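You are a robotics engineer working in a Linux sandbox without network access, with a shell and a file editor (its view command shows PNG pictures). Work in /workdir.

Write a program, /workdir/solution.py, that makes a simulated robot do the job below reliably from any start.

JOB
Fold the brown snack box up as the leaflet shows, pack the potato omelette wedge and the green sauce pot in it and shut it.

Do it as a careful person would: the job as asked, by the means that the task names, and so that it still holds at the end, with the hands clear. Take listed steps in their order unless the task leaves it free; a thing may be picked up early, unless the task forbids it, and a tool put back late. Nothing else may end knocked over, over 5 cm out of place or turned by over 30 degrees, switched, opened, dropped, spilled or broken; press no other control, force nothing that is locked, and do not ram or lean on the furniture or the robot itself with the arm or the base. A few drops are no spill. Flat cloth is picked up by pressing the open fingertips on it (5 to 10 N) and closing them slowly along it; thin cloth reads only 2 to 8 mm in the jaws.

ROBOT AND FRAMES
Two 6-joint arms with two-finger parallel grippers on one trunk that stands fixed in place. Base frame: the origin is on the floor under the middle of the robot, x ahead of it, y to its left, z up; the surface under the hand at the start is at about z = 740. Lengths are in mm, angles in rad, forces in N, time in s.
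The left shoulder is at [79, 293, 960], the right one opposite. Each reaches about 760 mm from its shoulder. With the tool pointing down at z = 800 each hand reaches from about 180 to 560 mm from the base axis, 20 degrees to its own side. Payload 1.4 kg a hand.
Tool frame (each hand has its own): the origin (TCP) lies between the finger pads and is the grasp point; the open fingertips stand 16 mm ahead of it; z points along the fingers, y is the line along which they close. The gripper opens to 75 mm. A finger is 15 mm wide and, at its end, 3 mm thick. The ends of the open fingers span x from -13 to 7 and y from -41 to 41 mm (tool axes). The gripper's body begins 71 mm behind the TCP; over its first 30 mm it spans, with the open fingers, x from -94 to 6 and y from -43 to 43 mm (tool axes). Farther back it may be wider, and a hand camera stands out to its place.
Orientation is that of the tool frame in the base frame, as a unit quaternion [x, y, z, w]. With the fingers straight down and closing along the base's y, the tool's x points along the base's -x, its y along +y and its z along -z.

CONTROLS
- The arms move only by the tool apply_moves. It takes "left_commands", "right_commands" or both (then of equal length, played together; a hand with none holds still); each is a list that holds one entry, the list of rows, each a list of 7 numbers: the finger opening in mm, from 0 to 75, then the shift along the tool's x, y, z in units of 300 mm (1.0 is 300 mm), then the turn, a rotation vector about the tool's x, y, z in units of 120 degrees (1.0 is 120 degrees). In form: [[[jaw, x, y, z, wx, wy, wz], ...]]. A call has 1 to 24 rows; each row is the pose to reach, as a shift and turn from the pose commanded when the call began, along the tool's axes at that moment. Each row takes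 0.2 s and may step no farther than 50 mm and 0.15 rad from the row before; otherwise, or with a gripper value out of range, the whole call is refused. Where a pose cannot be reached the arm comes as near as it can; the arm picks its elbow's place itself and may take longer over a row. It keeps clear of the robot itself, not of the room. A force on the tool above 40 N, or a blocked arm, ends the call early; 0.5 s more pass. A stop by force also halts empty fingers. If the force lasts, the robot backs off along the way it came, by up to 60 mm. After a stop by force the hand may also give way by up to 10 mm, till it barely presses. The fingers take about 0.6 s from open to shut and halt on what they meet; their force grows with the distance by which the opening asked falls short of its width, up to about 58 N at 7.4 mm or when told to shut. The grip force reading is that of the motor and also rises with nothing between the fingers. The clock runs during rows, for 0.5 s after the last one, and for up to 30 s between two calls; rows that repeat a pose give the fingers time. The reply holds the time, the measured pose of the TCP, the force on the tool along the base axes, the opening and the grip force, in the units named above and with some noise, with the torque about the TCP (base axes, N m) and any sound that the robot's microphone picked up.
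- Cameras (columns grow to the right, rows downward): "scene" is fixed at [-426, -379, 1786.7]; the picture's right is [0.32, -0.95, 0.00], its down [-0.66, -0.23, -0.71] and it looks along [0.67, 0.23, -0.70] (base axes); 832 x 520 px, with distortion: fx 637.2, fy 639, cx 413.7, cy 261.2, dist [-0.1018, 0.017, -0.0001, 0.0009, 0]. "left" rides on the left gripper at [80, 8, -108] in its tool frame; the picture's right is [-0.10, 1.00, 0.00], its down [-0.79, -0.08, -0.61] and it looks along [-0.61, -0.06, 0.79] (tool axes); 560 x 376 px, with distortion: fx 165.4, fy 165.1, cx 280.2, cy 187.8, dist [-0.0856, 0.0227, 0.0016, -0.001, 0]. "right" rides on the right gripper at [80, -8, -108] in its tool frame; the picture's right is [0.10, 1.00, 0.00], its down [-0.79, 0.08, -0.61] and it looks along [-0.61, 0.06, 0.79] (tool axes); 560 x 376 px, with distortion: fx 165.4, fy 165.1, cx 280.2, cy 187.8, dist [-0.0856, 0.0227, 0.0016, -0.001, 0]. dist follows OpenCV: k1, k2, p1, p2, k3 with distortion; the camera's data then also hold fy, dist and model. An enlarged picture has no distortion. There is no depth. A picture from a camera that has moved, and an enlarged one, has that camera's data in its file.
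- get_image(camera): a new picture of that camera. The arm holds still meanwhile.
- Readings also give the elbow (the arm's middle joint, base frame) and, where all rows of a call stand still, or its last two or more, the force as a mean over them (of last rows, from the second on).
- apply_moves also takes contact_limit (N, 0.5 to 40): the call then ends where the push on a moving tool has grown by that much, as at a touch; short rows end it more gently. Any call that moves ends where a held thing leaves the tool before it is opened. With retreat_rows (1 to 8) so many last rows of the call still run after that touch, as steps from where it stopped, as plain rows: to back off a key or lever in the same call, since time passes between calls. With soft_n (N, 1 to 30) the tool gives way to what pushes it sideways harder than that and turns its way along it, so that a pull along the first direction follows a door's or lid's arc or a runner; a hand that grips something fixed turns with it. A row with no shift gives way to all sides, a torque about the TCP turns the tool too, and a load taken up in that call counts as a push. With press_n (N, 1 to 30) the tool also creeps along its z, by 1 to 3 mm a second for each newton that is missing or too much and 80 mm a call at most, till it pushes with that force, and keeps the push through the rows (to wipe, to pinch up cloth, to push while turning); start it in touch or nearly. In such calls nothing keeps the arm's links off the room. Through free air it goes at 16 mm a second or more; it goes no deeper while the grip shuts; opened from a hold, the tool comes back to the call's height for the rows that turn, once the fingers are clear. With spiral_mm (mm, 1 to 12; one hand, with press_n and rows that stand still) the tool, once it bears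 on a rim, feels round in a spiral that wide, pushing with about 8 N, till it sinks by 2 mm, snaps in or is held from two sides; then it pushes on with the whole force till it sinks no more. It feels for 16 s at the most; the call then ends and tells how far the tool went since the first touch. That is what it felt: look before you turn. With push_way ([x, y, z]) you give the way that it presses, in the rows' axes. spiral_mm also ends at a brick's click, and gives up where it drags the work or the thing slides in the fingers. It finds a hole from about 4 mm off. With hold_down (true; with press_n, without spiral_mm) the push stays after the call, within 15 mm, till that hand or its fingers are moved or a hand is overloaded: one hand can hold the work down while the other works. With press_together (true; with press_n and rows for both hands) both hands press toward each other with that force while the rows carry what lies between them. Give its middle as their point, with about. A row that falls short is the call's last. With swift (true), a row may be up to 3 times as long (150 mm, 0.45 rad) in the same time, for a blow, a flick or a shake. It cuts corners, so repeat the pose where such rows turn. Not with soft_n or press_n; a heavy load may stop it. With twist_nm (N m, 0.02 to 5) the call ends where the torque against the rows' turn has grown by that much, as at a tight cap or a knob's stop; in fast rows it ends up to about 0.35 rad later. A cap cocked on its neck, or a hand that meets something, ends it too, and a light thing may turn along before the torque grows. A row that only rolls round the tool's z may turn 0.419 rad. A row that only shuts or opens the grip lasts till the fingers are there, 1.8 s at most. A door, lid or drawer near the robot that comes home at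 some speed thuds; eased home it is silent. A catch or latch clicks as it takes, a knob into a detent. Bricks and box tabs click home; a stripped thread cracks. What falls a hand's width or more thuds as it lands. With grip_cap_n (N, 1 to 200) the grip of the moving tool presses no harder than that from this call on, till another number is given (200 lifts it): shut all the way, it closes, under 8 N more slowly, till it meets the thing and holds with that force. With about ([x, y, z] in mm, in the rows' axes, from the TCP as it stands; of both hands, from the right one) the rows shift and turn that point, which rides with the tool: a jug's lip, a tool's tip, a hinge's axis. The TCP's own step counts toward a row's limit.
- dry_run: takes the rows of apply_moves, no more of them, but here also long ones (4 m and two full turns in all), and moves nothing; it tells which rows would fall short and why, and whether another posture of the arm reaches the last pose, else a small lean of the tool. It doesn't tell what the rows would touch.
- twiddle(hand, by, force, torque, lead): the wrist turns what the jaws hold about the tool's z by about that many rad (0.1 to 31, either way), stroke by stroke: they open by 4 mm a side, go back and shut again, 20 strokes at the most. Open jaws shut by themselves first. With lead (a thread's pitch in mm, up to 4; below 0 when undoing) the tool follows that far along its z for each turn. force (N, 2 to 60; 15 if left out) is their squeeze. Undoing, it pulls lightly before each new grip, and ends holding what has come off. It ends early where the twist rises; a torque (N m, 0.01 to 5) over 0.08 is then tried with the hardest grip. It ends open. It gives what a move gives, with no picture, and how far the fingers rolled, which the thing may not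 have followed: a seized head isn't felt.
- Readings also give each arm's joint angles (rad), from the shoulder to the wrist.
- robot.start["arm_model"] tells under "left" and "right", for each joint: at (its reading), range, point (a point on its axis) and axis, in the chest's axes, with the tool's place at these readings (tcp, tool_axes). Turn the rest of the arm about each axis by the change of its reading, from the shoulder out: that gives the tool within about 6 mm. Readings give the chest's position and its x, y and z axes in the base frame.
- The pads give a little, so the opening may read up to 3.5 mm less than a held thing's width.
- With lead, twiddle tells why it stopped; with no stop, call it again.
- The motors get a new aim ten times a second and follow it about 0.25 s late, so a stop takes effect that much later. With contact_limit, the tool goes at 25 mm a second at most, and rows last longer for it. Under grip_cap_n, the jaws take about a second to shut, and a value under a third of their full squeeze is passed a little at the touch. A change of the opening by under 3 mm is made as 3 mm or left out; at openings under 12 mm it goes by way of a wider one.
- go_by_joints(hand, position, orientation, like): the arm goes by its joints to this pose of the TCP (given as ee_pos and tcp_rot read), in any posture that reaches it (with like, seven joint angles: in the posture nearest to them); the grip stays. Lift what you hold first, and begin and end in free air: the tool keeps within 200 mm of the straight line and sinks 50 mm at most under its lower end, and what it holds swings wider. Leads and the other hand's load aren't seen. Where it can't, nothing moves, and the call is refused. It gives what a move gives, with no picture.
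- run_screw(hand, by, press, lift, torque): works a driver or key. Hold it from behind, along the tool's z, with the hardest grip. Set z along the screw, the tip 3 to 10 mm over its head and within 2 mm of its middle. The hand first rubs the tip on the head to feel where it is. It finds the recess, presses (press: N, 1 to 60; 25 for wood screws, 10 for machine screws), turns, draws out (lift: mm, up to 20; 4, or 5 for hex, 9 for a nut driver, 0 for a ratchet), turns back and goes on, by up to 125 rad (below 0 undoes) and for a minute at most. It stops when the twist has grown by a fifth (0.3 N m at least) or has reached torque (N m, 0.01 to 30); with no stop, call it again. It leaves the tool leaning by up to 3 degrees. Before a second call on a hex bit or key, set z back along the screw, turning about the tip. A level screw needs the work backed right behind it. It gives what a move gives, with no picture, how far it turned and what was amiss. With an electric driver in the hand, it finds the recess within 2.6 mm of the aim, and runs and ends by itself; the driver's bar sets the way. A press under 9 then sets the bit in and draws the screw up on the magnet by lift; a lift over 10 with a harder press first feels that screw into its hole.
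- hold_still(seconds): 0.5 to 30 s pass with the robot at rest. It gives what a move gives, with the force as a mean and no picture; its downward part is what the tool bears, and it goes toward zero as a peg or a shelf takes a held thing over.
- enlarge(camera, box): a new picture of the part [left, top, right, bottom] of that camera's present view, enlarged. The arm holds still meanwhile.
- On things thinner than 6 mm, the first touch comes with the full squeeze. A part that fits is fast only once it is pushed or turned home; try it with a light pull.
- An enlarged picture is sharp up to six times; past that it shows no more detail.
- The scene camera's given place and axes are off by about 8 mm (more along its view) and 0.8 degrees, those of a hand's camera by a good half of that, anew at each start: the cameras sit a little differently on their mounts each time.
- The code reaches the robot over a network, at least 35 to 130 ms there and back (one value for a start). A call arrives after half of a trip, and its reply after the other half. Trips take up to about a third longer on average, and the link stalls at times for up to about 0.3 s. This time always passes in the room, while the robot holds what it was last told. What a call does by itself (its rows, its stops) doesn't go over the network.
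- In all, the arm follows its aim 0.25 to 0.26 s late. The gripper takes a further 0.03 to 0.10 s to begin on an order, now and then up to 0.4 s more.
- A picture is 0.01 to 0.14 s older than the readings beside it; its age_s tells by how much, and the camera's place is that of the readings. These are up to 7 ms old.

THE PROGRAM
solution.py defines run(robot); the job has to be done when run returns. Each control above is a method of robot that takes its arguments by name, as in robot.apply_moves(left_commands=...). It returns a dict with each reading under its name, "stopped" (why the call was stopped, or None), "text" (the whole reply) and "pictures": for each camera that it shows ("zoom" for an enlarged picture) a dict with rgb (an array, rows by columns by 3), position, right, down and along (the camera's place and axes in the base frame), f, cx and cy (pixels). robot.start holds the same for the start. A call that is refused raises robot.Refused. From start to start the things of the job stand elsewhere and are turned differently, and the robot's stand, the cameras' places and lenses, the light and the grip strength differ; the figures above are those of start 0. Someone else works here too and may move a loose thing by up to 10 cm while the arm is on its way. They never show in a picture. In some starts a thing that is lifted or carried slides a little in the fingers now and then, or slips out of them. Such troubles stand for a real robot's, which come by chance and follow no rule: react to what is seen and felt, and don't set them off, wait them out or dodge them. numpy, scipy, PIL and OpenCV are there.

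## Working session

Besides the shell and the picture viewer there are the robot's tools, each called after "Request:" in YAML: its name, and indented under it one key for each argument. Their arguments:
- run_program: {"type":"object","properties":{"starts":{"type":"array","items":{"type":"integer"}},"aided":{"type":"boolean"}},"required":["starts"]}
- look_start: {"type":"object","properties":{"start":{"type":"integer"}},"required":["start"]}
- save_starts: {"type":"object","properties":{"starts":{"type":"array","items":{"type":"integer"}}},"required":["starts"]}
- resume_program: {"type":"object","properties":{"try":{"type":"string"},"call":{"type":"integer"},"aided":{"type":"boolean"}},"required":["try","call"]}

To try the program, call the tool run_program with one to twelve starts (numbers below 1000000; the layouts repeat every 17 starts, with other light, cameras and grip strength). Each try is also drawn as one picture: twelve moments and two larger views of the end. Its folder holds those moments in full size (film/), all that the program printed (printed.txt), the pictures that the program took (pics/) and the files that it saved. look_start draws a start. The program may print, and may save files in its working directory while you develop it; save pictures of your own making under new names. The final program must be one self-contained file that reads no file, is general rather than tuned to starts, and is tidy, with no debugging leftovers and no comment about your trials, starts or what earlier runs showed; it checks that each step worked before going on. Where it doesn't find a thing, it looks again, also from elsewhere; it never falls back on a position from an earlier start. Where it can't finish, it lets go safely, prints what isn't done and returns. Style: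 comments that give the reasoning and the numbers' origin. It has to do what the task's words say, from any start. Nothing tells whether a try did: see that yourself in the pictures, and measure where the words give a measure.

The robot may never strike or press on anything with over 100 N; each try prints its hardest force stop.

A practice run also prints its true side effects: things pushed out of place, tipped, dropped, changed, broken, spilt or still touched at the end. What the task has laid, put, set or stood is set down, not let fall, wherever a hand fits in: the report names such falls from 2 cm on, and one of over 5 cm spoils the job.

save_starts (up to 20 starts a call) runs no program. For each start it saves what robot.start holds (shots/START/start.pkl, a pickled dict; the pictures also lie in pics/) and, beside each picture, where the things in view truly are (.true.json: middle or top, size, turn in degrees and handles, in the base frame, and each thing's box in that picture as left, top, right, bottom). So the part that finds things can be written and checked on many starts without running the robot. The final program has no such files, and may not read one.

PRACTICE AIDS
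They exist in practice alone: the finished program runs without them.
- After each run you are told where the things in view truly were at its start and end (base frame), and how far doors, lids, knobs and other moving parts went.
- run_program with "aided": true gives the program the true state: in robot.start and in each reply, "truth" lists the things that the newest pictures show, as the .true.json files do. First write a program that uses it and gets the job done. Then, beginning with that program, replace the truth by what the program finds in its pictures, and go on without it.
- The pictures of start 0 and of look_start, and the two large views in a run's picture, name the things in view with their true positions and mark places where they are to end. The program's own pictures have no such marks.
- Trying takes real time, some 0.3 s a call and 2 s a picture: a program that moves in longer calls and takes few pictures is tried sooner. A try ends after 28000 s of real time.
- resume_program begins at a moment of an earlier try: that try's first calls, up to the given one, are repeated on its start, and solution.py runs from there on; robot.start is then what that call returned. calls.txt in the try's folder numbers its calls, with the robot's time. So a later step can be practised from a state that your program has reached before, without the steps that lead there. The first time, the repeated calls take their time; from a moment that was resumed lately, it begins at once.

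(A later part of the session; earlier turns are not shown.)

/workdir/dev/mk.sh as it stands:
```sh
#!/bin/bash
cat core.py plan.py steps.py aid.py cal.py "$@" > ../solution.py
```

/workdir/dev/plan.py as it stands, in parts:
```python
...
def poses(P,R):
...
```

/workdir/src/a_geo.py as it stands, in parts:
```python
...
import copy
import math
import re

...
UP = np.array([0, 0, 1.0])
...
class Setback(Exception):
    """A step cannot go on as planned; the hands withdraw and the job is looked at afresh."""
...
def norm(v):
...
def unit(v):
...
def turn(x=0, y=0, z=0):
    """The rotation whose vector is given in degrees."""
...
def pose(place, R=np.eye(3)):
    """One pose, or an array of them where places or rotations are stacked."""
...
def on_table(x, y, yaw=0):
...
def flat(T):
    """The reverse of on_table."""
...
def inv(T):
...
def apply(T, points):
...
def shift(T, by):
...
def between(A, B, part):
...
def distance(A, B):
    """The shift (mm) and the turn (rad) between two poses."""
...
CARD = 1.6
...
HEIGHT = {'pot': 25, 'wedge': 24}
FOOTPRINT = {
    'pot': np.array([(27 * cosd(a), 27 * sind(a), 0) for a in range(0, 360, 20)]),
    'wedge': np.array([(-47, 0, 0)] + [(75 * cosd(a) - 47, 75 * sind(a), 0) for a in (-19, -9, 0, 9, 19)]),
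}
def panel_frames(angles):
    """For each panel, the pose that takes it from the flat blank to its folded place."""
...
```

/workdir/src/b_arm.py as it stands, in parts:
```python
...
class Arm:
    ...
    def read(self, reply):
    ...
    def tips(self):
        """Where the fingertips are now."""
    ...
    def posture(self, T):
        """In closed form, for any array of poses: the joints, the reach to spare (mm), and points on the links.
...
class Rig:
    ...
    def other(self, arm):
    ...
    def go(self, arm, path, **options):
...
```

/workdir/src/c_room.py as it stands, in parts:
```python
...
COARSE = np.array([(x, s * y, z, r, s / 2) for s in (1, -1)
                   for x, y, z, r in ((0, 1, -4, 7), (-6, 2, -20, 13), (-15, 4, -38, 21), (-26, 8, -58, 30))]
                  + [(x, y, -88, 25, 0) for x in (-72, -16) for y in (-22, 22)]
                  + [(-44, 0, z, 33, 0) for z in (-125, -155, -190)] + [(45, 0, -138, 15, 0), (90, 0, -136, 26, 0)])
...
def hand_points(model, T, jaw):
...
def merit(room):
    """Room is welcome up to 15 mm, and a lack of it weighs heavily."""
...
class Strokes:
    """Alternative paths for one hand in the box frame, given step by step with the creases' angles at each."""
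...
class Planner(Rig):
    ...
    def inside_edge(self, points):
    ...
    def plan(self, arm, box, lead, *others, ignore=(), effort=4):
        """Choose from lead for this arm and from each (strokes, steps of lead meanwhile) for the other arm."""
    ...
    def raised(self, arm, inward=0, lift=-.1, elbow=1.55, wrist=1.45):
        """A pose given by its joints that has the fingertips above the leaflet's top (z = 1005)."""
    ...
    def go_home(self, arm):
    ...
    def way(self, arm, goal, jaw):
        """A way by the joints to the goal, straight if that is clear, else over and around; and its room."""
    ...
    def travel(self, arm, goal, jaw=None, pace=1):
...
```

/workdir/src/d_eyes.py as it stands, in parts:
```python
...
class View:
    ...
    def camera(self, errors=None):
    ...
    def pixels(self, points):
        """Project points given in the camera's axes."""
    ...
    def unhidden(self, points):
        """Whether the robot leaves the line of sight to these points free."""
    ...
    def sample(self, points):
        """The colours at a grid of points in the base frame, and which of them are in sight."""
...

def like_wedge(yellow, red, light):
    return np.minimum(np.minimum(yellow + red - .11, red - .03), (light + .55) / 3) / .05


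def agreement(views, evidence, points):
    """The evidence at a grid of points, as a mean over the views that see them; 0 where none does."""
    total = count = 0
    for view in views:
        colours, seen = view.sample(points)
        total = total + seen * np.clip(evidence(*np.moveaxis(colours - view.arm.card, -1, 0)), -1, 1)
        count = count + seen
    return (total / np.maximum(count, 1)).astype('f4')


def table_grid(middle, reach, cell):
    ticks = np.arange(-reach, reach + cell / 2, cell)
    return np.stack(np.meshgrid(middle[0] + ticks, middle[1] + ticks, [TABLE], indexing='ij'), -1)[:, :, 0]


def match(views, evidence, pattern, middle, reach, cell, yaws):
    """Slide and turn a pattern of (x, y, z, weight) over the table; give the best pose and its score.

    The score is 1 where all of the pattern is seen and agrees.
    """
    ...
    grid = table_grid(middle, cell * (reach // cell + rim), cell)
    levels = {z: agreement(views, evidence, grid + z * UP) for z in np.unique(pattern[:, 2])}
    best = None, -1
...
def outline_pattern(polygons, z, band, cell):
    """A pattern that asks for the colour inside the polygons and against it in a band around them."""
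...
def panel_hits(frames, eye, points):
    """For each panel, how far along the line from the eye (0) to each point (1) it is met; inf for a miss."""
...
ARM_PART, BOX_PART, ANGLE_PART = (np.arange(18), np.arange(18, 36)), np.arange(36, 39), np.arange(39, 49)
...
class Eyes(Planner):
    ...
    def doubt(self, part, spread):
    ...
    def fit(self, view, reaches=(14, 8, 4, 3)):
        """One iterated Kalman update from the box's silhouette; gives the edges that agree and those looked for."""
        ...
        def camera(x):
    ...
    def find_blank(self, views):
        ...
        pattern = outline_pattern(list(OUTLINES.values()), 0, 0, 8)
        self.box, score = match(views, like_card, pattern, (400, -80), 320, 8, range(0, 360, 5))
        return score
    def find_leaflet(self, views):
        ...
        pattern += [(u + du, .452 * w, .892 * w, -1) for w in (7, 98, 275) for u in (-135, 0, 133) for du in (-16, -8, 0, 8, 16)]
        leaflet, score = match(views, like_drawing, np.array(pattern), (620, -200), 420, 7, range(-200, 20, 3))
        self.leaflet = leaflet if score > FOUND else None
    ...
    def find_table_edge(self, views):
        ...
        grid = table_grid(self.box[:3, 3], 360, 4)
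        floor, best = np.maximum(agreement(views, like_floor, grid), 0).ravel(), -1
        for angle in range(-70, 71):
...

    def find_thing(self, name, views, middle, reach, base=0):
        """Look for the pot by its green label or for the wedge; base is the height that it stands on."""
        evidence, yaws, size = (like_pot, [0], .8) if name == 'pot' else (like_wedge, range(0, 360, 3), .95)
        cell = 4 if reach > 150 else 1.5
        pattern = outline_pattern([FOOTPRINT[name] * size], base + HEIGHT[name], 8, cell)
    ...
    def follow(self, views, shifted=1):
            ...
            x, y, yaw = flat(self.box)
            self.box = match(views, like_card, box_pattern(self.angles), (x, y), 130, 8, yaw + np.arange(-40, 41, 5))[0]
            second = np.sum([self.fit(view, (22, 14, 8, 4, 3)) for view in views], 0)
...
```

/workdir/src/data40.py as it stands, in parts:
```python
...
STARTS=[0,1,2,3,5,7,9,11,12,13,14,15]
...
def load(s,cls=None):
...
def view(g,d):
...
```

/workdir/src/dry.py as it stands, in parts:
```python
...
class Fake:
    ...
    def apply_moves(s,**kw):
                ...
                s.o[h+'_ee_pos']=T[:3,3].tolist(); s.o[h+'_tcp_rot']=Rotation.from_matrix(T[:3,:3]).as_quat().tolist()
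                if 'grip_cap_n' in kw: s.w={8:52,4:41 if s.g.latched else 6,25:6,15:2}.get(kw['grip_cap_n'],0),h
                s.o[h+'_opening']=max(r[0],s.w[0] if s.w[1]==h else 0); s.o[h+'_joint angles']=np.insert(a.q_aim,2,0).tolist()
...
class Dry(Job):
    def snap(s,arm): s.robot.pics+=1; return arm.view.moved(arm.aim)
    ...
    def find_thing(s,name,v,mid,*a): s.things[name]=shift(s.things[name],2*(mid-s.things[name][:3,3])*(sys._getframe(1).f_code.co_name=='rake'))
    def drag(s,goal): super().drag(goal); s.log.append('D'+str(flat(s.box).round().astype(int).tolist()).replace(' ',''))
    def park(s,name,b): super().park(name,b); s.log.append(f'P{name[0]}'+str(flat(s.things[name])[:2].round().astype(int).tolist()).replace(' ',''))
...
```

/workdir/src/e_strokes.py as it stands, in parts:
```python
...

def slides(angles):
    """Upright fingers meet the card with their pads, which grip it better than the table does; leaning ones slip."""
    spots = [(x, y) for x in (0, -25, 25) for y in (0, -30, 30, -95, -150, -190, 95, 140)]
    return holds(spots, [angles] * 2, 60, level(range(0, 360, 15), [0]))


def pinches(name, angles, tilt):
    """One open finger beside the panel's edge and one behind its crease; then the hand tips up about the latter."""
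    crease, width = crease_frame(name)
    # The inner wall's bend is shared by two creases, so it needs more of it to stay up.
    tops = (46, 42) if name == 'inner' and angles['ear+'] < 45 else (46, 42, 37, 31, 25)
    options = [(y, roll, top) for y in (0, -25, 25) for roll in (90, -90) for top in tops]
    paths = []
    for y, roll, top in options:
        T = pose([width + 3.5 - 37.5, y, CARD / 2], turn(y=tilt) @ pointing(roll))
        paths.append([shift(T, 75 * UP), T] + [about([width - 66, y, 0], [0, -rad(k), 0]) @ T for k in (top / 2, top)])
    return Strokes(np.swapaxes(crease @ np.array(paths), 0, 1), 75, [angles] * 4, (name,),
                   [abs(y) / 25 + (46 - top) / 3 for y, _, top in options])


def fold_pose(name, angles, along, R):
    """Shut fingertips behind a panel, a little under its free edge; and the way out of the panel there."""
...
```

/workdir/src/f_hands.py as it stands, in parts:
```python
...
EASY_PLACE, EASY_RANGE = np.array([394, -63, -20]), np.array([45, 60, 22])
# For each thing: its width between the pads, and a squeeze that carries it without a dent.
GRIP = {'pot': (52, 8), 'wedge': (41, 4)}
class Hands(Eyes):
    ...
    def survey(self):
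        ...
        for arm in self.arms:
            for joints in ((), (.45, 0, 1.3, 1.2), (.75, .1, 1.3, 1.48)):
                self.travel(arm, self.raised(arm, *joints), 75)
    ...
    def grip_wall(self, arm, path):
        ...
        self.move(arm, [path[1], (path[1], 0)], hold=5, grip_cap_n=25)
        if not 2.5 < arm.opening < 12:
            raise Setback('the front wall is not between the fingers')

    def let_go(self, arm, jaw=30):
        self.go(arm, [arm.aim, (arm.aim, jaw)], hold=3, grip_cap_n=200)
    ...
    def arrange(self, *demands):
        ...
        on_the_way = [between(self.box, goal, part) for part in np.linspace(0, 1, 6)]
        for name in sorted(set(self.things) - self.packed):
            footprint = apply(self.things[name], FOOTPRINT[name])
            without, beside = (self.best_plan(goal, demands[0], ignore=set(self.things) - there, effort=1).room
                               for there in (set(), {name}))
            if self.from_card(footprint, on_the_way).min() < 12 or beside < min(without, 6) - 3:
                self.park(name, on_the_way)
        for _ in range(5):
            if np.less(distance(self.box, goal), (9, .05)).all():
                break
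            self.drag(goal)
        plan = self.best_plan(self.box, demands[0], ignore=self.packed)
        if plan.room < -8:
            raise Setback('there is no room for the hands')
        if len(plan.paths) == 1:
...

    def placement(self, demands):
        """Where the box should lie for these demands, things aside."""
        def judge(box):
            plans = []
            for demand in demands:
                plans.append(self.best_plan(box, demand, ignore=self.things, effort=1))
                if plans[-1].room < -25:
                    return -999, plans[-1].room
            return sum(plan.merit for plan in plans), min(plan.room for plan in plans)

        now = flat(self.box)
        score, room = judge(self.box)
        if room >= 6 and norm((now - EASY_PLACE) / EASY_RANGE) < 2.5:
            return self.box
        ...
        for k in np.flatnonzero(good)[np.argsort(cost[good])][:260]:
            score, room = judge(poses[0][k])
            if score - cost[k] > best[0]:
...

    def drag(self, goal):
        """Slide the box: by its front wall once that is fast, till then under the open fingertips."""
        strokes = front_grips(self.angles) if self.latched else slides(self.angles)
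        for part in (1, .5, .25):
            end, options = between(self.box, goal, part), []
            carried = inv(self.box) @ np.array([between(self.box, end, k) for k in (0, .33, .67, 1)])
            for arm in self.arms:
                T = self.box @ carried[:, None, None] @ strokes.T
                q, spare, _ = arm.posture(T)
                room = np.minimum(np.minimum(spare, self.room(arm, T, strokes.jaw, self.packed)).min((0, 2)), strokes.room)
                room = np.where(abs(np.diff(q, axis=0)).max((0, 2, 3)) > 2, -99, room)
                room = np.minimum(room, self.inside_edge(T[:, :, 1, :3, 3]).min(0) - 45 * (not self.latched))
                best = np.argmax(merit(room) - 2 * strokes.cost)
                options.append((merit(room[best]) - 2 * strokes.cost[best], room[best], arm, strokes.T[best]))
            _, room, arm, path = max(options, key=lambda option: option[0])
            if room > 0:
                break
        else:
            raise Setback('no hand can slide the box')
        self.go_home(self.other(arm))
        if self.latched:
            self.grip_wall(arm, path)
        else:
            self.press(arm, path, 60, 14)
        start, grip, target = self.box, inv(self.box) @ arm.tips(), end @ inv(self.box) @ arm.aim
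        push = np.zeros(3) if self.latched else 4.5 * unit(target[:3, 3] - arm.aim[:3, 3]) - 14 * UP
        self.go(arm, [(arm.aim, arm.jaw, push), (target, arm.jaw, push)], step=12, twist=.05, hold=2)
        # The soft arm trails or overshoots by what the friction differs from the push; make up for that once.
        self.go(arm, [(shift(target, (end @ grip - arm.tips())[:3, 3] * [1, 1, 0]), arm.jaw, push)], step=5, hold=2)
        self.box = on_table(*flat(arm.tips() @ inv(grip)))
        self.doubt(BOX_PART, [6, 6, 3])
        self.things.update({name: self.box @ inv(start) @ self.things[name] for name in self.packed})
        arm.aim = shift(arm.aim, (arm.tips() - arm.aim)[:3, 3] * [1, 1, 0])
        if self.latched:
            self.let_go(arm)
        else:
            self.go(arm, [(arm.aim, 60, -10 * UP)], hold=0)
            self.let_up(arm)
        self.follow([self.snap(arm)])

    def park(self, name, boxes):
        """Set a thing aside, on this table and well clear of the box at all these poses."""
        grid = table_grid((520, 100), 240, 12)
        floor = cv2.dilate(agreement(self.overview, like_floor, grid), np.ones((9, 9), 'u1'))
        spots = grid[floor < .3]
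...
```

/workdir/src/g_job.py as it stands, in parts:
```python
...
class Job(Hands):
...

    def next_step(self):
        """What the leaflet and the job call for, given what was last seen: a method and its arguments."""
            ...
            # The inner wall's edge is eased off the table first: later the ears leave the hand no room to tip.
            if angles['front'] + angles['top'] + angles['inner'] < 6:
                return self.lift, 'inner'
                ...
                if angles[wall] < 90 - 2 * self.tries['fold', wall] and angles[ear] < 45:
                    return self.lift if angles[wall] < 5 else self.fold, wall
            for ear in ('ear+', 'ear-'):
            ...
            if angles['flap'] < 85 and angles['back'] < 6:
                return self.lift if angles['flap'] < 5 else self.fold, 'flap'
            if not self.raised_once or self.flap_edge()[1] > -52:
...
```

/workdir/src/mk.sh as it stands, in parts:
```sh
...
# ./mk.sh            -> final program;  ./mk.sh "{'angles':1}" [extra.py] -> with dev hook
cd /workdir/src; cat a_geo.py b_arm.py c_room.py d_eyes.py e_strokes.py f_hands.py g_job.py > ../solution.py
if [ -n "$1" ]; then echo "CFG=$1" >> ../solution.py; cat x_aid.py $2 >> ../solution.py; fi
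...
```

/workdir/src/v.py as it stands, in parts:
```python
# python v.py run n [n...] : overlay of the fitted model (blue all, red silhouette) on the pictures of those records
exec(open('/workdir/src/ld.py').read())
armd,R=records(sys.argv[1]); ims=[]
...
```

View /workdir/v.png

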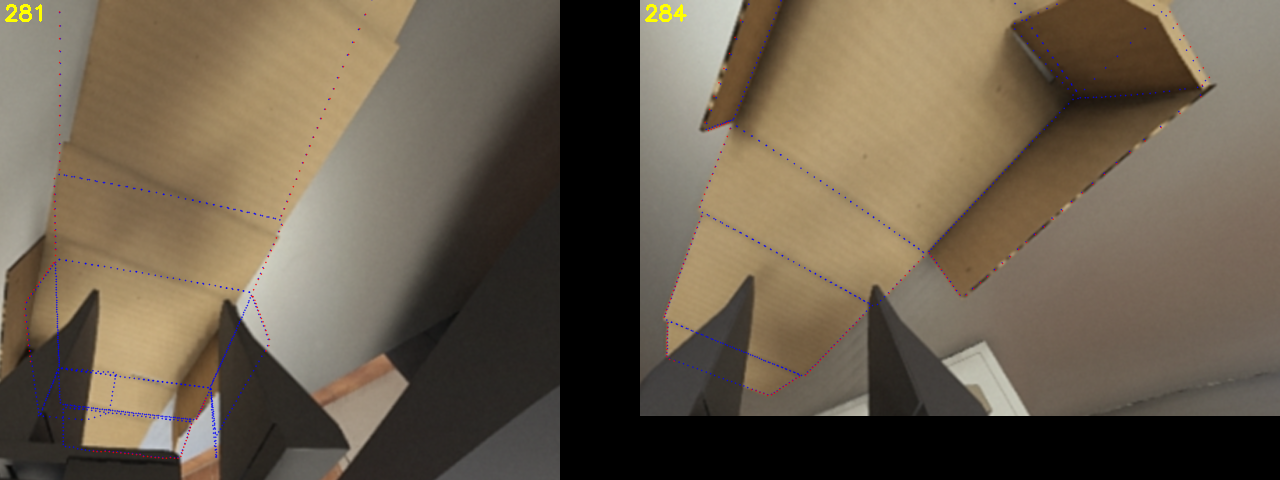

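```bash
cd /workdir/src; cat > t.py <<'E'
exec(open('/workdir/src/ld.py').read())
armd,R=records('046_start3'); ims=[]
for r in R:
    if r['n']==281: print(r['x'][36:39],np.sqrt(np.diag(r['P']))[36:39])
    if r['n'] in (79,81,102) and 'thing' in r:
        j,(v,)=replay(armd,r); p=v.pixels(apply(inv(v.camera()),[574,-3.5,764])); x,y=p.astype(int); x=np.clip(x,80,480); y=np.clip(y,60,316)
        e=np.clip(like_wedge(*np.moveaxis(v.colours-v.arm.card,-1,0)),-1,1)
        gy,gx=np.mgrid[-60:60,-80:80]; im=v.rgb[y-60:y+60,x-80:x+80,::-1].copy(); ee=np.dstack([(e[y-60:y+60,x-80:x+80]*127+127).astype('u1')]*3)
        g=table_grid((574,-3.5),70,3)+24*UP; ok=v.unhidden(g); 
        for q in v.pixels(apply(inv(v.camera()),g[~ok])): cv2.circle(ee,tuple((q-[x-80,y-60]).astype(int).tolist()),0,(0,0,255))
        ims.append(cv2.resize(np.vstack([im,ee]),None,fx=2.5,fy=2.5)); print(r['r'],v.arm.name,v.arm.card*100,v.colours[int(p[1]),int(p[0])]*100)
cv2.imwrite('/workdir/v2.png',np.hstack(ims))
E
OMP_NUM_THREADS=1 python t.py
```

```text
0.546189847154442 left [ 16.7  12.6 509.8] [ 41.6  29.6 473.1]
0.2847151579494092 left [ 16.7  12.6 509.8] [ 27.8  30.8 460.1]
0.23519887340177623 left [ 16.7  12.6 509.8] [ 30.8  30.4 458.6]
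[398.6 -57.9  -9. ] [8.2 7.  3. ]
```

View /workdir/v2.png

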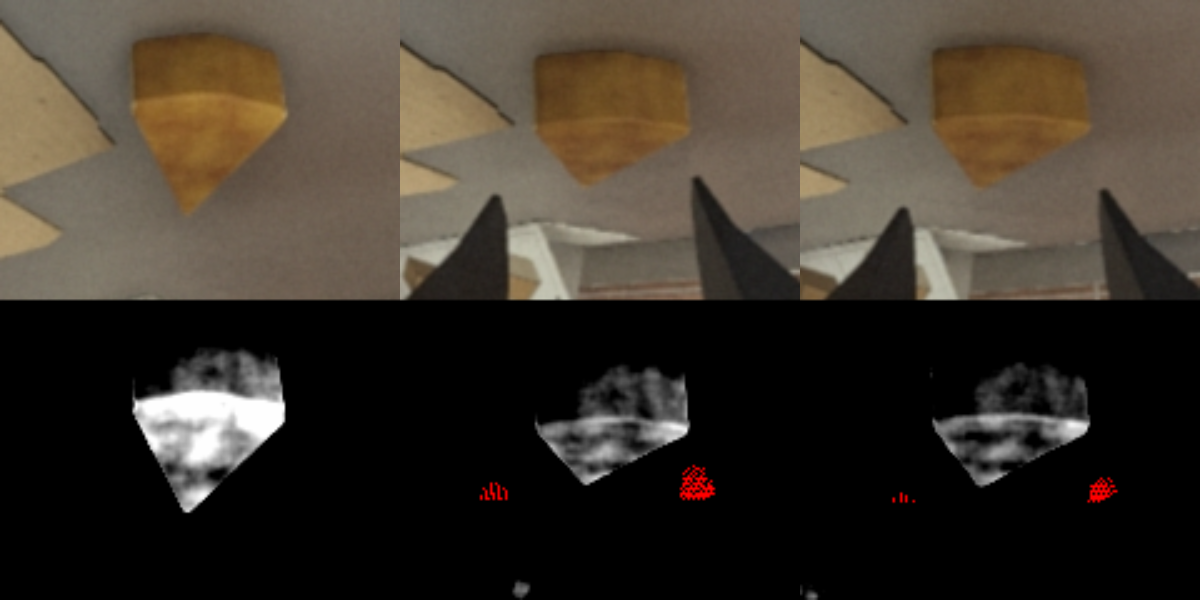

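```bash
cd /workdir/src; cat data40.py; python - <<'E'
from ed import *
cut('d_eyes.py',"def like_wedge(","def table_grid",'''def like_wedge(yellow, red, light):
    return np.minimum(np.minimum(yellow + red - .11, red - .03), (light + 1.3) / 3) / .05


def like_lit_wedge(yellow, red, light):
    return np.minimum(like_wedge(yellow, red, light), (light + .55) / .15)


def by_colour(test):
    """A gauge tells for a view and a grid of points how well each passes a test, and which are in sight."""
    def gauge(view, points):
        colours, seen = view.sample(points)
        return np.clip(test(*np.moveaxis(colours - view.arm.card, -1, 0)), -1, 1), seen
    return gauge


def agreement(views, gauge, points):
    """The gauge's verdict on a grid of points, as a mean over the views that see them; 0 where none does."""
    verdicts, seen = np.swapaxes([gauge(view, points) for view in views], 0, 1)
    return ((verdicts * seen).sum(0) / np.maximum(seen.sum(0), 1)).astype('f4')


''')
ed('d_eyes.py',"def match(views, evidence,","def match(views, gauge,","agreement(views, evidence, grid + z","agreement(views, gauge, grid + z",
"match(views, like_card, pattern","match(views, by_colour(like_card), pattern",
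"match(views, like_drawing,","match(views, by_colour(like_drawing),",
"agreement(views, like_floor, grid)","agreement(views, by_colour(like_floor), grid)",
"match(views, like_card, box_pattern","match(views, by_colour(like_card), box_pattern",
"""        evidence, yaws, size = (like_pot, [0], .8) if name == 'pot' else (like_wedge, range(0, 360, 3), .95)
""","""        gauge, yaws, size = (by_colour(like_pot), [0], .8) if name == 'pot' else (self.wedge_gauge, range(0, 360, 3), .95)
""","match(views, evidence, pattern, middle, reach, cell, yaws)\n        self","match(views, gauge, pattern, middle, reach, cell, yaws)\n        self",
"    def find_thing(",'''    def wedge_gauge(self, view, points):
        """A point lies over the wedge if both ends of the upright through it, top and foot, have the wedge's colour.

        Card in deep shade has that colour too, so against the box only the wedge's bright top counts.
        """
        (top, seen), (foot, foot_seen) = (by_colour(like_wedge)(view, points - z * UP) for z in (0, HEIGHT['wedge']))
        local = apply(inv(self.box), points).reshape(-1, 3)
        hits = panel_hits(panel_frames(self.angles), (inv(self.box) @ view.camera())[:3, 3], local).min(0).reshape(top.shape)
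        verdict = np.where(np.isinf(hits), np.minimum(top, foot + 2 * ~foot_seen), by_colour(like_lit_wedge)(view, points)[0])
        return verdict, seen & (hits > 1)

    def find_thing(''')
ed('f_hands.py',"agreement(self.overview, like_floor, grid)","agreement(self.overview, by_colour(like_floor), grid)")
E
cat > t.py <<'E'
exec(open('/workdir/src/ld.py').read())
for run in sys.argv[1:]:
  armd,R=records(run); last=None
  for r in R:
    if 'after' in r and len(r['views'])==6: last=r['views']
    if r.get('thing')=='wedge' and (r['views'] or last):
        j,V=replay(armd,dict(r,views=r['views'] or last)); t=time.time(); s=j.find_thing('wedge',V,*r['args']); T=r['T'][0]
        print(r['n'],len(V),'%.2f>%.2f'%(r['r'],s),flat(j.things['wedge'])-[*T['centre'][:2],T['yaw']] if s>.3 else None,end='; ')
  print()
E
OMP_NUM_THREADS=1 python t.py 045_start15 046_start3 046_start32
```

```text
import pickle,sys,time
for f in ('a_geo','b_arm','c_room','d_eyes'): exec(open(f+'.py').read())
np.set_printoptions(precision=2,suppress=True,linewidth=200)
STARTS=[0,1,2,3,5,7,9,11,12,13,14,15]
class R: pass
def load(s,cls=None):
    st,T,D=pickle.load(open(f'../runs/040_start{s}/data.pkl','rb')); r=R(); r.start=st; g=(cls or Planner)(r)
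    return g,T,D
def view(g,d):
    kind,h,q,way,reading,opening,p=d; a=g.arms[h=='right']; m=g.other(a)
    m.q=np.array([0,-.1,1.55,1.45,np.pi/2,0]); m.reading=m.nominal(m.q)[0]; m.opening=75
    a.q,a.way,a.reading,a.opening=q,way,reading,opening
    rgb=cv2.imdecode(p['rgb'],1); v=View(dict(p,rgb=rgb),a,m); v.rgb=rgb; v.kind=kind; return v
def true_box(T): b=T['box']; return on_table(*b['centre'][:2],b['yaw']-180)
368 1 0.87>0.77 [ 9.   7.5 -1. ]; 370 1 0.73>0.70 [ 9.   7.5 -1. ]; 396 6 0.48>0.28 None; 398 1 0.66>0.88 [6.5 8.  1. ]; 400 1 0.64>0.87 [6.5 6.5 1. ]; 414 1 0.64>0.64 [ 9.7 -2.5 -5. ]; 
79 1 0.55>0.89 [11.   3.5 -1. ]; 81 1 0.28>0.83 [11.  5. -1.]; 98 6 0.64>0.52 [9. 6. 2.]; 100 1 0.60>0.88 [12.5  3.5 -1. ]; 102 1 0.24>0.85 [11.   3.5 -1. ]; 119 6 0.64>0.52 [ 9.  6. -1.]; 121 1 0.49>0.89 [12.5  3.5 -1. ]; 123 1 0.38>0.85 [12.5  3.5 -1. ]; 301 6 0.54>0.40 [  3.   0. 357.]; 363 6 0.51>0.36 [ 3. -4.  3.]; 389 6 0.52>0.36 [ 3. -4.  3.]; 411 6 0.55>0.36 [ 3. -4.  3.]; 433 6 0.53>0.37 [ 3. -4.  3.]; 455 6 0.54>0.37 [ 3. -4. -0.]; 477 6 0.55>0.37 [ 3. -4. -0.]; 499 6 0.54>0.37 [ 3. -4. -0.]; 
156 6 0.56>0.33 [10.  7. -7.]; 285 6 0.56>0.33 [11.  7. -1.]; 312 6 0.58>0.33 [11.  7. -7.]; 334 6 0.60>0.33 [11.  7. -1.]; 356 6 0.60>0.34 [11.  7. -7.]; 378 6 0.59>0.34 [11.  7. -7.]; 400 6 0.58>0.33 [11.  7. -1.]; 422 6 0.58>0.33 [11.  7. -1.]; 
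```

```bash
cd /workdir/src; python - <<'E'
from ed import *
cut('d_eyes.py',"    def wedge_gauge(","    def find_thing(",'''    def wedge_gauge(self, view, points):
        """The wedge's top is told by its brightness. In shade it is as dark as its sides; there a point counts if both
        ends of the upright through it have the wedge's colour, unless the box is behind, whose shaded card has it too.
        """
        lit, seen = by_colour(like_lit_wedge)(view, points)
        shaded = np.min([by_colour(like_wedge)(view, points - z * UP)[0] for z in (0, HEIGHT['wedge'] - 3)], 0)
        eye, local = (inv(self.box) @ view.camera())[:3, 3], apply(inv(self.box), points).reshape(-1, 3)
        hits = panel_hits(panel_frames(self.angles), eye, local).min(0).reshape(lit.shape)
        return np.where(np.isinf(hits), np.maximum(lit, shaded), lit), seen & (hits > 1)

''')
E
OMP_NUM_THREADS=1 python t.py 045_start15 046_start3 | cut -c1-600; cat > t2.py <<'E'
exec(open('data40.py').read()); np.set_printoptions(precision=0)
for s in STARTS:
    g,T,D=load(s,Eyes); V=[view(g,d) for d in D if d[0] in ('survey','s')] or [view(g,d) for d in D[:6]]
    g.find_blank(V); [g.fit(v,(22,14,8,4,3)) for v in V]; sc=g.find_thing('wedge',V,(520,100),340); w=[t for n,t in T.items() if 'wedge' in n][0]; p=g.things.get('wedge')
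    # best false match: mask out the true place
    gauge=lambda v,P:(lambda e,k:(np.where(norm(P[...,:2]-p[:2,3])<60,-1,e),k))(*g.wedge_gauge(v,P))
    f=match(V,gauge,outline_pattern([FOOTPRINT['wedge']*.95],24,8,4),(520,100),420,4,range(0,360,9))
    print(s,len(V),'%.2f'%sc,flat(p)-[*w['centre'][:2],w['yaw']],'false %.2f'%f[1],flat(f[0]),end='; ')
E
OMP_NUM_THREADS=1 python t2.py
```

```text
368 1 0.87>0.87 [ 7.5  6.  -1. ]; 370 1 0.73>0.81 [7.5 6.  2. ]; 396 6 0.48>0.48 [2. 5. 1.]; 398 1 0.66>0.76 [6.5 9.5 1. ]; 400 1 0.64>0.77 [6.5 9.5 1. ]; 414 1 0.64>0.64 [ 9.7 -2.5 -5. ]; 
79 1 0.55>0.80 [11.   6.5 -1. ]; 81 1 0.28>0.84 [11.  8. -1.]; 98 6 0.64>0.64 [ 5.  2. -1.]; 100 1 0.60>0.75 [12.5  6.5 -1. ]; 102 1 0.24>0.85 [11.  8. -1.]; 119 6 0.64>0.64 [ 5.  2. -1.]; 121 1 0.49>0.79 [12.5  5.  -1. ]; 123 1 0.38>0.81 [12.5  6.5 -1. ]; 301 6 0.54>0.54 [-1. -4.  3.]; 363 6 0.51>0.51 [-1. -4.  3.]; 389 6 0.52>0.52 [-1. -4. -0.]; 411 6 0.55>0.55 [-1. -4. -0.]; 433 6 0.53>0.53 [-1. -4. -0.]; 455 6 0.54>0.54 [-1. -8.  3.]; 477 6 0.55>0.55 [-1. -8.  3.]; 499 6 0.54>0.54 [-1. -8.  3.]; 
0 6 0.62 [-20.  -3.   5.] false 0.14 [180. 176.  99.]; 1 6 0.50 [-8.  1. -2.] false 0.13 [168. 264.  99.]; 2 6 0.63 [-12.   3.  -2.] false 0.21 [ 808. -284.   72.]; 3 6 0.58 [1. 2. 2.] false 0.14 [208. 116.  63.]; 5 6 0.64 [-13.   5.   3.] false 0.14 [184. 168.  99.]; 7 6 0.66 [-15.   2.   0.] false 0.12 [176. 424. 108.]; 9 6 0.62 [ -8. -11.  -1.] false 0.16 [ 456. -320.  -90.]; 11 6 0.60 [-5. 13. -1.] false 0.13 [188. 200.  90.]; 12 6 0.67 [-12.   3.   2.] false 0.14 [ 188.  128. -144.]; 13 6 0.62 [-4.  4. -1.] false 0.14 [172. 188.  99.]; 14 6 0.62 [-8.  2.  0.] false 0.28 [ 652. -116.  108.]; 15 6 0.57 [ 3.  7. -4.] false 0.14 [200. 144.  99.]; 
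```

```bash
cd /workdir/src; python - <<'E'
from ed import *
cut('e_strokes.py',"def slides(angles):","def pinches(",'''def slides(angles):
    """Upright fingers meet the card with their pads, which grip it a little better than the table does.

    The narrower the panel under them, the more easily it turns; so both stand along a narrow one if they can.
    """
    narrow = [(x, y, 90) for y in (-93, 93) for x in (0, -30, 30)] + [(0, -267, 90), (112, 0, 0), (-112, 0, 0)]
    options = [(x, y, roll + k + side, abs(k) / 15) for x, y, roll in narrow for k in range(-30, 31, 15) for side in (0, 180)]
    options += [(0, y, roll, 5) for y in (0, -180) for roll in range(0, 360, 15)]
    T = np.array([pose([x, y, CARD], pointing(roll)) for x, y, roll, _ in options])
    return Strokes([shift(T, 75 * UP), T], 70, [angles] * 2, cost=[option[3] for option in options])


def wall_handles(name, angles):
    """The fingers take a standing side wall by its upper half."""
    side = 1 if name == 'wall+' else -1
    R = turn(y=side * (90 - angles[name])) @ level((90, -90), (0, 15, 28, 40))
    T = np.concatenate([pose(apply(panel_frames(angles)[name], [111 * side, y, CARD / 2]), R) for y in (-35, -10, 15)])
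    return Strokes([shift(T, 60 * UP), T], 34, [angles] * 2, (name,), .1 * lean(T))


''')
cut('f_hands.py',"    def drag(self, goal):","    def park(",'''    def drag(self, goal):
        """Move the box toward a pose: by a wall if one stands, else under the open fingertips."""
        kinds = [(wall_handles(name, self.angles), True) for name in ('wall+', 'wall-') if 75 < self.angles[name] < 110]
        kinds = [(front_grips(self.angles), True)] if self.latched else kinds + [(slides(self.angles), False)]
        options = []
        for part, (strokes, firm), arm in itertools.product((1, .5, .25), kinds, self.arms):
            end = between(self.box, goal, part)
            T = np.array([between(self.box, end, k) for k in (0, .33, .67, 1)])[:, None, None] @ strokes.T
            q, spare, _ = arm.posture(T)
            room = np.minimum(spare, self.room(arm, T, strokes.jaw, self.packed)).min((0, 2)) - 12 * (not firm)
            if not firm:
                room = np.minimum(room, self.inside_edge(hand_points(COARSE[[0, 4]], T, 70)).min((0, 2, 3)) - 25)
            room = np.where(abs(np.diff(q, axis=0)).max((0, 2, 3)) > 2, -99, np.minimum(room, strokes.room))
            score = merit(room) - strokes.cost + 20 * part + 8 * firm - 99 * (room < -6)
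            options.append((score.max(), arm, strokes.T[score.argmax()], end, firm))
        score, arm, path, end, firm = max(options, key=lambda option: option[0])
        if score < -50:
            raise Setback('no hand can move the box')
        self.go_home(self.other(arm))
        (self.tow if firm else self.slide)(arm, path, end)

    def tow(self, arm, path, end):
        self.grip_wall(arm, path)
        start, grip = self.box, inv(self.box) @ arm.tips()
        self.go(arm, [end @ inv(self.box) @ arm.aim], step=12, twist=.05, hold=3)
        self.box = on_table(*flat(arm.tips() @ inv(grip)))
        self.doubt(BOX_PART, [4, 4, 2])
        self.things.update({name: self.box @ inv(start) @ self.things[name] for name in self.packed})
        self.let_go(arm)
        self.follow([self.snap(arm)])

    def slide(self, arm, path, end):
        """Card under the fingertips turns only while it also slides, 0.1 degrees a mm; small circles add the way."""
        self.press(arm, path, 70, 15)
        start, target, grip = arm.aim, end @ inv(self.box) @ arm.aim, inv(self.box) @ arm.tips()
        length, angle = distance(start, target)
        circles = int(np.clip(math.ceil((10 * math.degrees(angle) - length) / 75), 0, 5))
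        parts = np.linspace(0, 1, 12 * circles + math.ceil(length / 12) + 2)
        radius = np.minimum(np.minimum(parts, 1 - parts) * circles * 45, 15)
        T = np.array([shift(between(start, target, part), r * turn(z=360 * circles * part)[:, 0]) for part, r in zip(parts, radius)])
        # The soft arm is led by the table's friction, about a third of the push.
        pushes = 5 * unit(np.gradient(T[:, :3, 3], axis=0)) - 15 * UP
        self.go(arm, [(step, 70, push) for step, push in zip(T, pushes)], step=13, twist=.05, hold=2)
        self.box = on_table(*flat(arm.tips() @ inv(grip)))
        self.doubt(BOX_PART, [15, 15, 6])
        arm.aim = shift(arm.aim, (arm.tips() - arm.aim)[:3, 3] * [1, 1, 0])
        self.go(arm, [(arm.aim, 70, -10 * UP)], hold=0)
        self.let_up(arm)
        self.travel(arm, self.raised(arm, *OVERLOOKS[1]), 75)
        self.follow([self.snap(arm)])

''')
ed('f_hands.py',
"for joints in ((), (.45, 0, 1.3, 1.2), (.75, .1, 1.3, 1.48)):","for joints in OVERLOOKS:",
"# For each thing: its width","OVERLOOKS = (), (.45, 0, 1.3, 1.2), (.75, .1, 1.3, 1.48)  # postures, as for raised, that show the whole table\n# For each thing: its width",
"""        if not 2.5 < arm.opening < 12:
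            raise Setback('the front wall is not between the fingers')

    def let_go""","""        if not (2.5 if self.latched else -1) < arm.opening < 12:
            raise Setback('the wall is not between the fingers')

    def let_go""",
"if self.from_card(footprint, on_the_way).min() < 12 or","if self.from_card(footprint, on_the_way).min() < margin or",
"""        for name in sorted(set(self.things) - self.packed):
            footprint""","""        margin = 12 if goal is self.box or self.angles['wall+'] > 75 else 28  # sliding goes in circles
        for name in sorted(set(self.things) - self.packed):
            footprint""",
"""        for _ in range(5):
            if np.less(distance(self.box, goal), (9, .05)).all():
                break
            self.drag(goal)
""","""        for _ in range(5):
            if np.less(distance(self.box, goal), (6, .035)).all():
                break
            self.drag(goal)
            if self.judge(self.box, demands)[1] >= 6:
                break
""",
"""    def placement(self, demands):
        \"\"\"Where the box should lie for these demands, things aside.\"\"\"
        def judge(box):
            plans = []
            for demand in demands:
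                plans.append(self.best_plan(box, demand, ignore=self.things, effort=1))
                if plans[-1].room < -25:
                    return -999, plans[-1].room
            return sum(plan.merit for plan in plans), min(plan.room for plan in plans)

        now = flat(self.box)
        score, room = judge(self.box)
""","""    def judge(self, box, demands):
        \"\"\"The merit and the room of these demands with the box at that pose, things aside.\"\"\"
        plans = []
        for demand in demands:
            plans.append(self.best_plan(box, demand, ignore=self.things, effort=1))
            if plans[-1].room < -25:
                return -999, plans[-1].room
        return sum(plan.merit for plan in plans), min(plan.room for plan in plans)

    def placement(self, demands):
        \"\"\"Where the box should lie: where it is if that will do, else as near to the easy place as it may.\"\"\"
        now = flat(self.box)
        score, room = self.judge(self.box, demands)
""","score, room = judge(poses[0][k])","score, room = self.judge(poses[0][k], demands)")
ed('a_geo.py',"import math\n","import itertools\nimport math\n")
ed('g_job.py',"""            if angles['front'] + angles['top'] + angles['inner'] < 6:""","""            if angles['front'] + angles['top'] + angles['inner'] < (7 if angles['ear+'] < 45 else 4):""",
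"return self.lift if angles[wall] < 5 else self.fold, wall","return self.lift_or_fold(wall)",
"return self.lift if angles['flap'] < 5 else self.fold, 'flap'","return self.lift_or_fold('flap')",
"    def next_step(self):",'''    def lift_or_fold(self, name):
        """At 7 degrees a panel's edge is 7 mm up, enough for a fingertip; if one has missed it, ask for more."""
        return self.lift if self.angles[name] < (10 if self.tries['fold', name] else 7) else self.fold, name

    def next_step(self):''')
ed('dry.py',"def drag(s,goal): super().drag(goal); s.log.append('D'+","def tow(s,*a): super().tow(*a); s.log.append('t')\n    def drag(s,goal): super().drag(goal); s.log.append('D'+")
E
export OMP_NUM_THREADS=1; (python dry.py 0 1 2 3 5 7 > d1.txt 2>&1 & python dry.py 9 11 12 13 14 15 > d2.txt 2>&1; wait); cat d1.txt d2.txt | sed 's/ t D/ T/g; s/calls.*cpu/cpu/'
```

```text
pack wedge: the wedge had to be drawn nearer first
0 OK [400. -16. -41.] cpu 35 
    pot:L15 Pp[580,232] lifter:L8 liftl+:R15 foldl+:R15 T[394,-63,-20] liftl-:R15 T[419,-63,-32] foldl-:L20 earr+:L17 earr-:L17 T[319,-62,-32] front:L7 T[394,-63,-20] liftap:R15 foldap:R17 T[444,-123,-32] raise_lid:L2(11s) pot:L28 rakew wedge:L44 shut:L11
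fold wall+: the wedge is not between the fingers
1 STUCK setback [ 303. -105.  -69.] cpu 3 
    pot:L0 Pp[544,208] lifter:R13 liftl+:R15 wedge:L36
fold wall+: the wedge is not between the fingers
2 STUCK setback [ 467. -155.    8.] cpu 4 
    pot:L0 Pp[448,244] D[444,-153,4] lifter:R12 D[444,-123,-8] liftl+:R12 wedge:L28
lift inner: the wedge is not between the fingers
3 STUCK setback [342. -60. -61.] cpu 1 
    pot:L0 Pp[532,232] wedge:L44
  view ['wall-', 'ear-'] 2 [0.47, 4.07]
  view ['lid', 'flap'] 2 [0.22, 4.03]
5 OK [ 437. -143.  -75.] cpu 30 
    D[394,-33,-32] lifter:L13 liftl+:R15 foldl+:R15 T[419,-93,-20] liftl-:R15 foldl-:L19 earr+:L19 earr-:L17 T[319,-122,-32] front:L7 T[394,-63,-20] liftap:R15 foldap:R17 T[369,-183,-20] raise_lid:L2(11s) pot:L36 wedge:R50 Pw[508,100] wedge:L36 shut:L11
  view ['lid', 'flap'] 2 [0.26, 4.03]
7 OK [ 391. -200.  -18.] cpu 31 
    lifter:R13 liftl+:R15 foldl+:R19 pot:L0 Pp[364,256] T[419,-63,-20] liftl-:R15 foldl-:L17 earr+:L19 earr-:L17 T[419,-123,4] front:L5 liftap:R15 foldap:R10 T[369,-183,-20] raise_lid:L2(10s) pot:L28 wedge:L36 shut:L11
fold wall-: the wedge is not between the fingers
9 STUCK setback [ 355. -132.  -10.] cpu 5 
    lifter:R13 liftl+:R15 foldl+:R14 liftl-:R8 pot:L0 Pp[520,232] wedge:R44
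fold_ear ear+: the wedge is not between the fingers
11 STUCK setback [ 346. -170.  -29.] cpu 6 
    pot:L0 Pp[532,208] lifter:R13 liftl+:R15 foldl+:R19 liftl-:R15 T[419,-63,-32] foldl-:L20 wedge:R36
fold wall-: the wedge is not between the fingers
12 STUCK setback [ 258. -148.  -79.] cpu 5 
    pot:L0 Pp[532,232] D[369,-33,-20] lifter:L13 liftl+:R15 foldl+:R20 liftl-:R15 wedge:L36
lift wall-: the wedge is not between the fingers
13 STUCK setback [331. -86. -44.] cpu 3 
    lifter:R5 liftl+:R15 foldl+:R18 wedge:L28
fold wall+: the wedge is not between the fingers
14 STUCK setback [ 398. -208.  -35.] cpu 3 
    lifter:R13 liftl+:R15 pot:L0 Pp[436,244] wedge:L15
15 OK [386. -56. -26.] cpu 30 
    lifter:L13 liftl+:R15 foldl+:R16 liftl-:R15 T[394,-63,-32] foldl-:L23 earr+:L19 earr-:L17 T[319,-63,-32] front:L4 T[394,-63,-20] liftap:R15 foldap:R17 T[444,-123,-32] raise_lid:L2(11s) pot:R44 wedge:L28 shut:L11
```

```bash
cd /workdir/src; python - <<'E'
from ed import *
ed('dry.py',"4:41 if s.g.latched else 6","4:41 if 'take_up' in [f.name for f in traceback.extract_stack()] else 6")
E
export OMP_NUM_THREADS=1; (python dry.py 1 2 3 9 > d1.txt 2>&1 & python dry.py 11 12 13 14 > d2.txt 2>&1; wait); cat d1.txt d2.txt | sed 's/ t D/ T/g; s/calls.*cpu/cpu/' | grep -v view;  ./mk.sh "{}"
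```

```text
1 OK [ 303. -105.  -69.] cpu 31 
    pot:L0 Pp[544,208] lifter:R13 liftl+:R15 wedge:L36 Pw[652,136] D[394,-33,-20] foldl+:R20 liftl-:R13 T[419,-63,-32] foldl-:L20 earr+:L17 earr-:L17 T[319,-62,-32] front:L7 T[394,-63,-20] liftap:R15 foldap:R13 T[444,-93,-44] raise_lid:L2(10s) pot:L15 wedge:L44 shut:L9
2 OK [ 467. -155.    8.] cpu 35 
    pot:L0 Pp[448,244] D[444,-153,4] lifter:R12 D[444,-123,-8] liftl+:R12 wedge:L28 Pw[580,232] D[469,-63,-32] foldl+:R21 T[469,-122,-44] liftl-:R8 T[494,-93,-44] foldl-:L14 T[443,-63,-8] earr+:L17 T[494,-63,-8] earr-:L17 T[444,-122,4] front:L12 liftap:R15 foldap:R7 T[469,-123,-32] raise_lid:L1(12s) pot:L28 wedge:L44 shut:L10
3 OK [342. -60. -61.] cpu 31 
    pot:L0 Pp[532,232] wedge:L44 Pw[628,148] D[369,-33,-20] lifter:L13 liftl+:R15 foldl+:R20 liftl-:R15 T[394,-63,-32] foldl-:L23 earr+:L19 earr-:L17 T[319,-63,-32] front:L8 T[394,-63,-20] liftap:R15 foldap:R17 T[444,-123,-32] raise_lid:L2(10s) pot:L28 wedge:L44 shut:L11
9 OK [ 355. -132.  -10.] cpu 30 
    lifter:R13 liftl+:R15 foldl+:R14 liftl-:R8 pot:L0 Pp[520,232] wedge:R44 Pw[448,208] T[419,-62,-32] foldl-:L20 earr+:L11 earr-:L17 T[319,-63,-32] front:L3 T[394,-63,-20] liftap:R15 foldap:R17 T[444,-93,-44] raise_lid:L2(10s) pot:L15 wedge:L44 shut:L9
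11 OK [ 346. -170.  -29.] cpu 31 
    pot:L0 Pp[532,208] lifter:R13 liftl+:R15 foldl+:R19 liftl-:R15 T[419,-63,-32] foldl-:L20 wedge:R36 Pw[616,-128] earr+:L17 earr-:L17 T[319,-62,-32] front:L7 T[394,-63,-20] liftap:R15 foldap:R13 T[444,-93,-44] raise_lid:L2(10s) pot:L15 wedge:R28 shut:L9
12 OK [ 258. -148.  -79.] cpu 30 
    pot:L0 Pp[532,232] D[369,-33,-20] lifter:L13 liftl+:R15 foldl+:R20 liftl-:R15 wedge:L36 Pw[640,160] T[419,-63,-32] foldl-:L20 earr+:L12 earr-:L17 T[319,-62,-32] front:L7 T[394,-63,-20] liftap:R15 foldap:R17 T[469,-33,-56] raise_lid:L2(9s) pot:L15 wedge:L44 shut:L7
13 OK [331. -86. -44.] cpu 28 
    lifter:R5 liftl+:R15 foldl+:R18 wedge:L28 Pw[544,208] T[394,-63,-20] liftl-:R15 T[419,-63,-32] foldl-:L20 earr+:L17 earr-:L17 T[319,-62,-32] front:L7 T[394,-63,-20] liftap:R15 foldap:R11 T[444,-93,-44] raise_lid:L2(10s) pot:L50 wedge:L15 shut:L9
14 OK [ 398. -208.  -35.] cpu 34 
    lifter:R13 liftl+:R15 pot:L0 Pp[436,244] wedge:L15 Pw[304,232] D[394,-63,-20] foldl+:R16 liftl-:R15 T[394,-63,-32] foldl-:L23 T[394,-63,-20] earr+:L15 earr-:L17 T[419,-123,4] front:L13 liftap:R15 foldap:R10 T[369,-183,-20] raise_lid:L2(11s) pot:L28 wedge:R44 shut:L11
```

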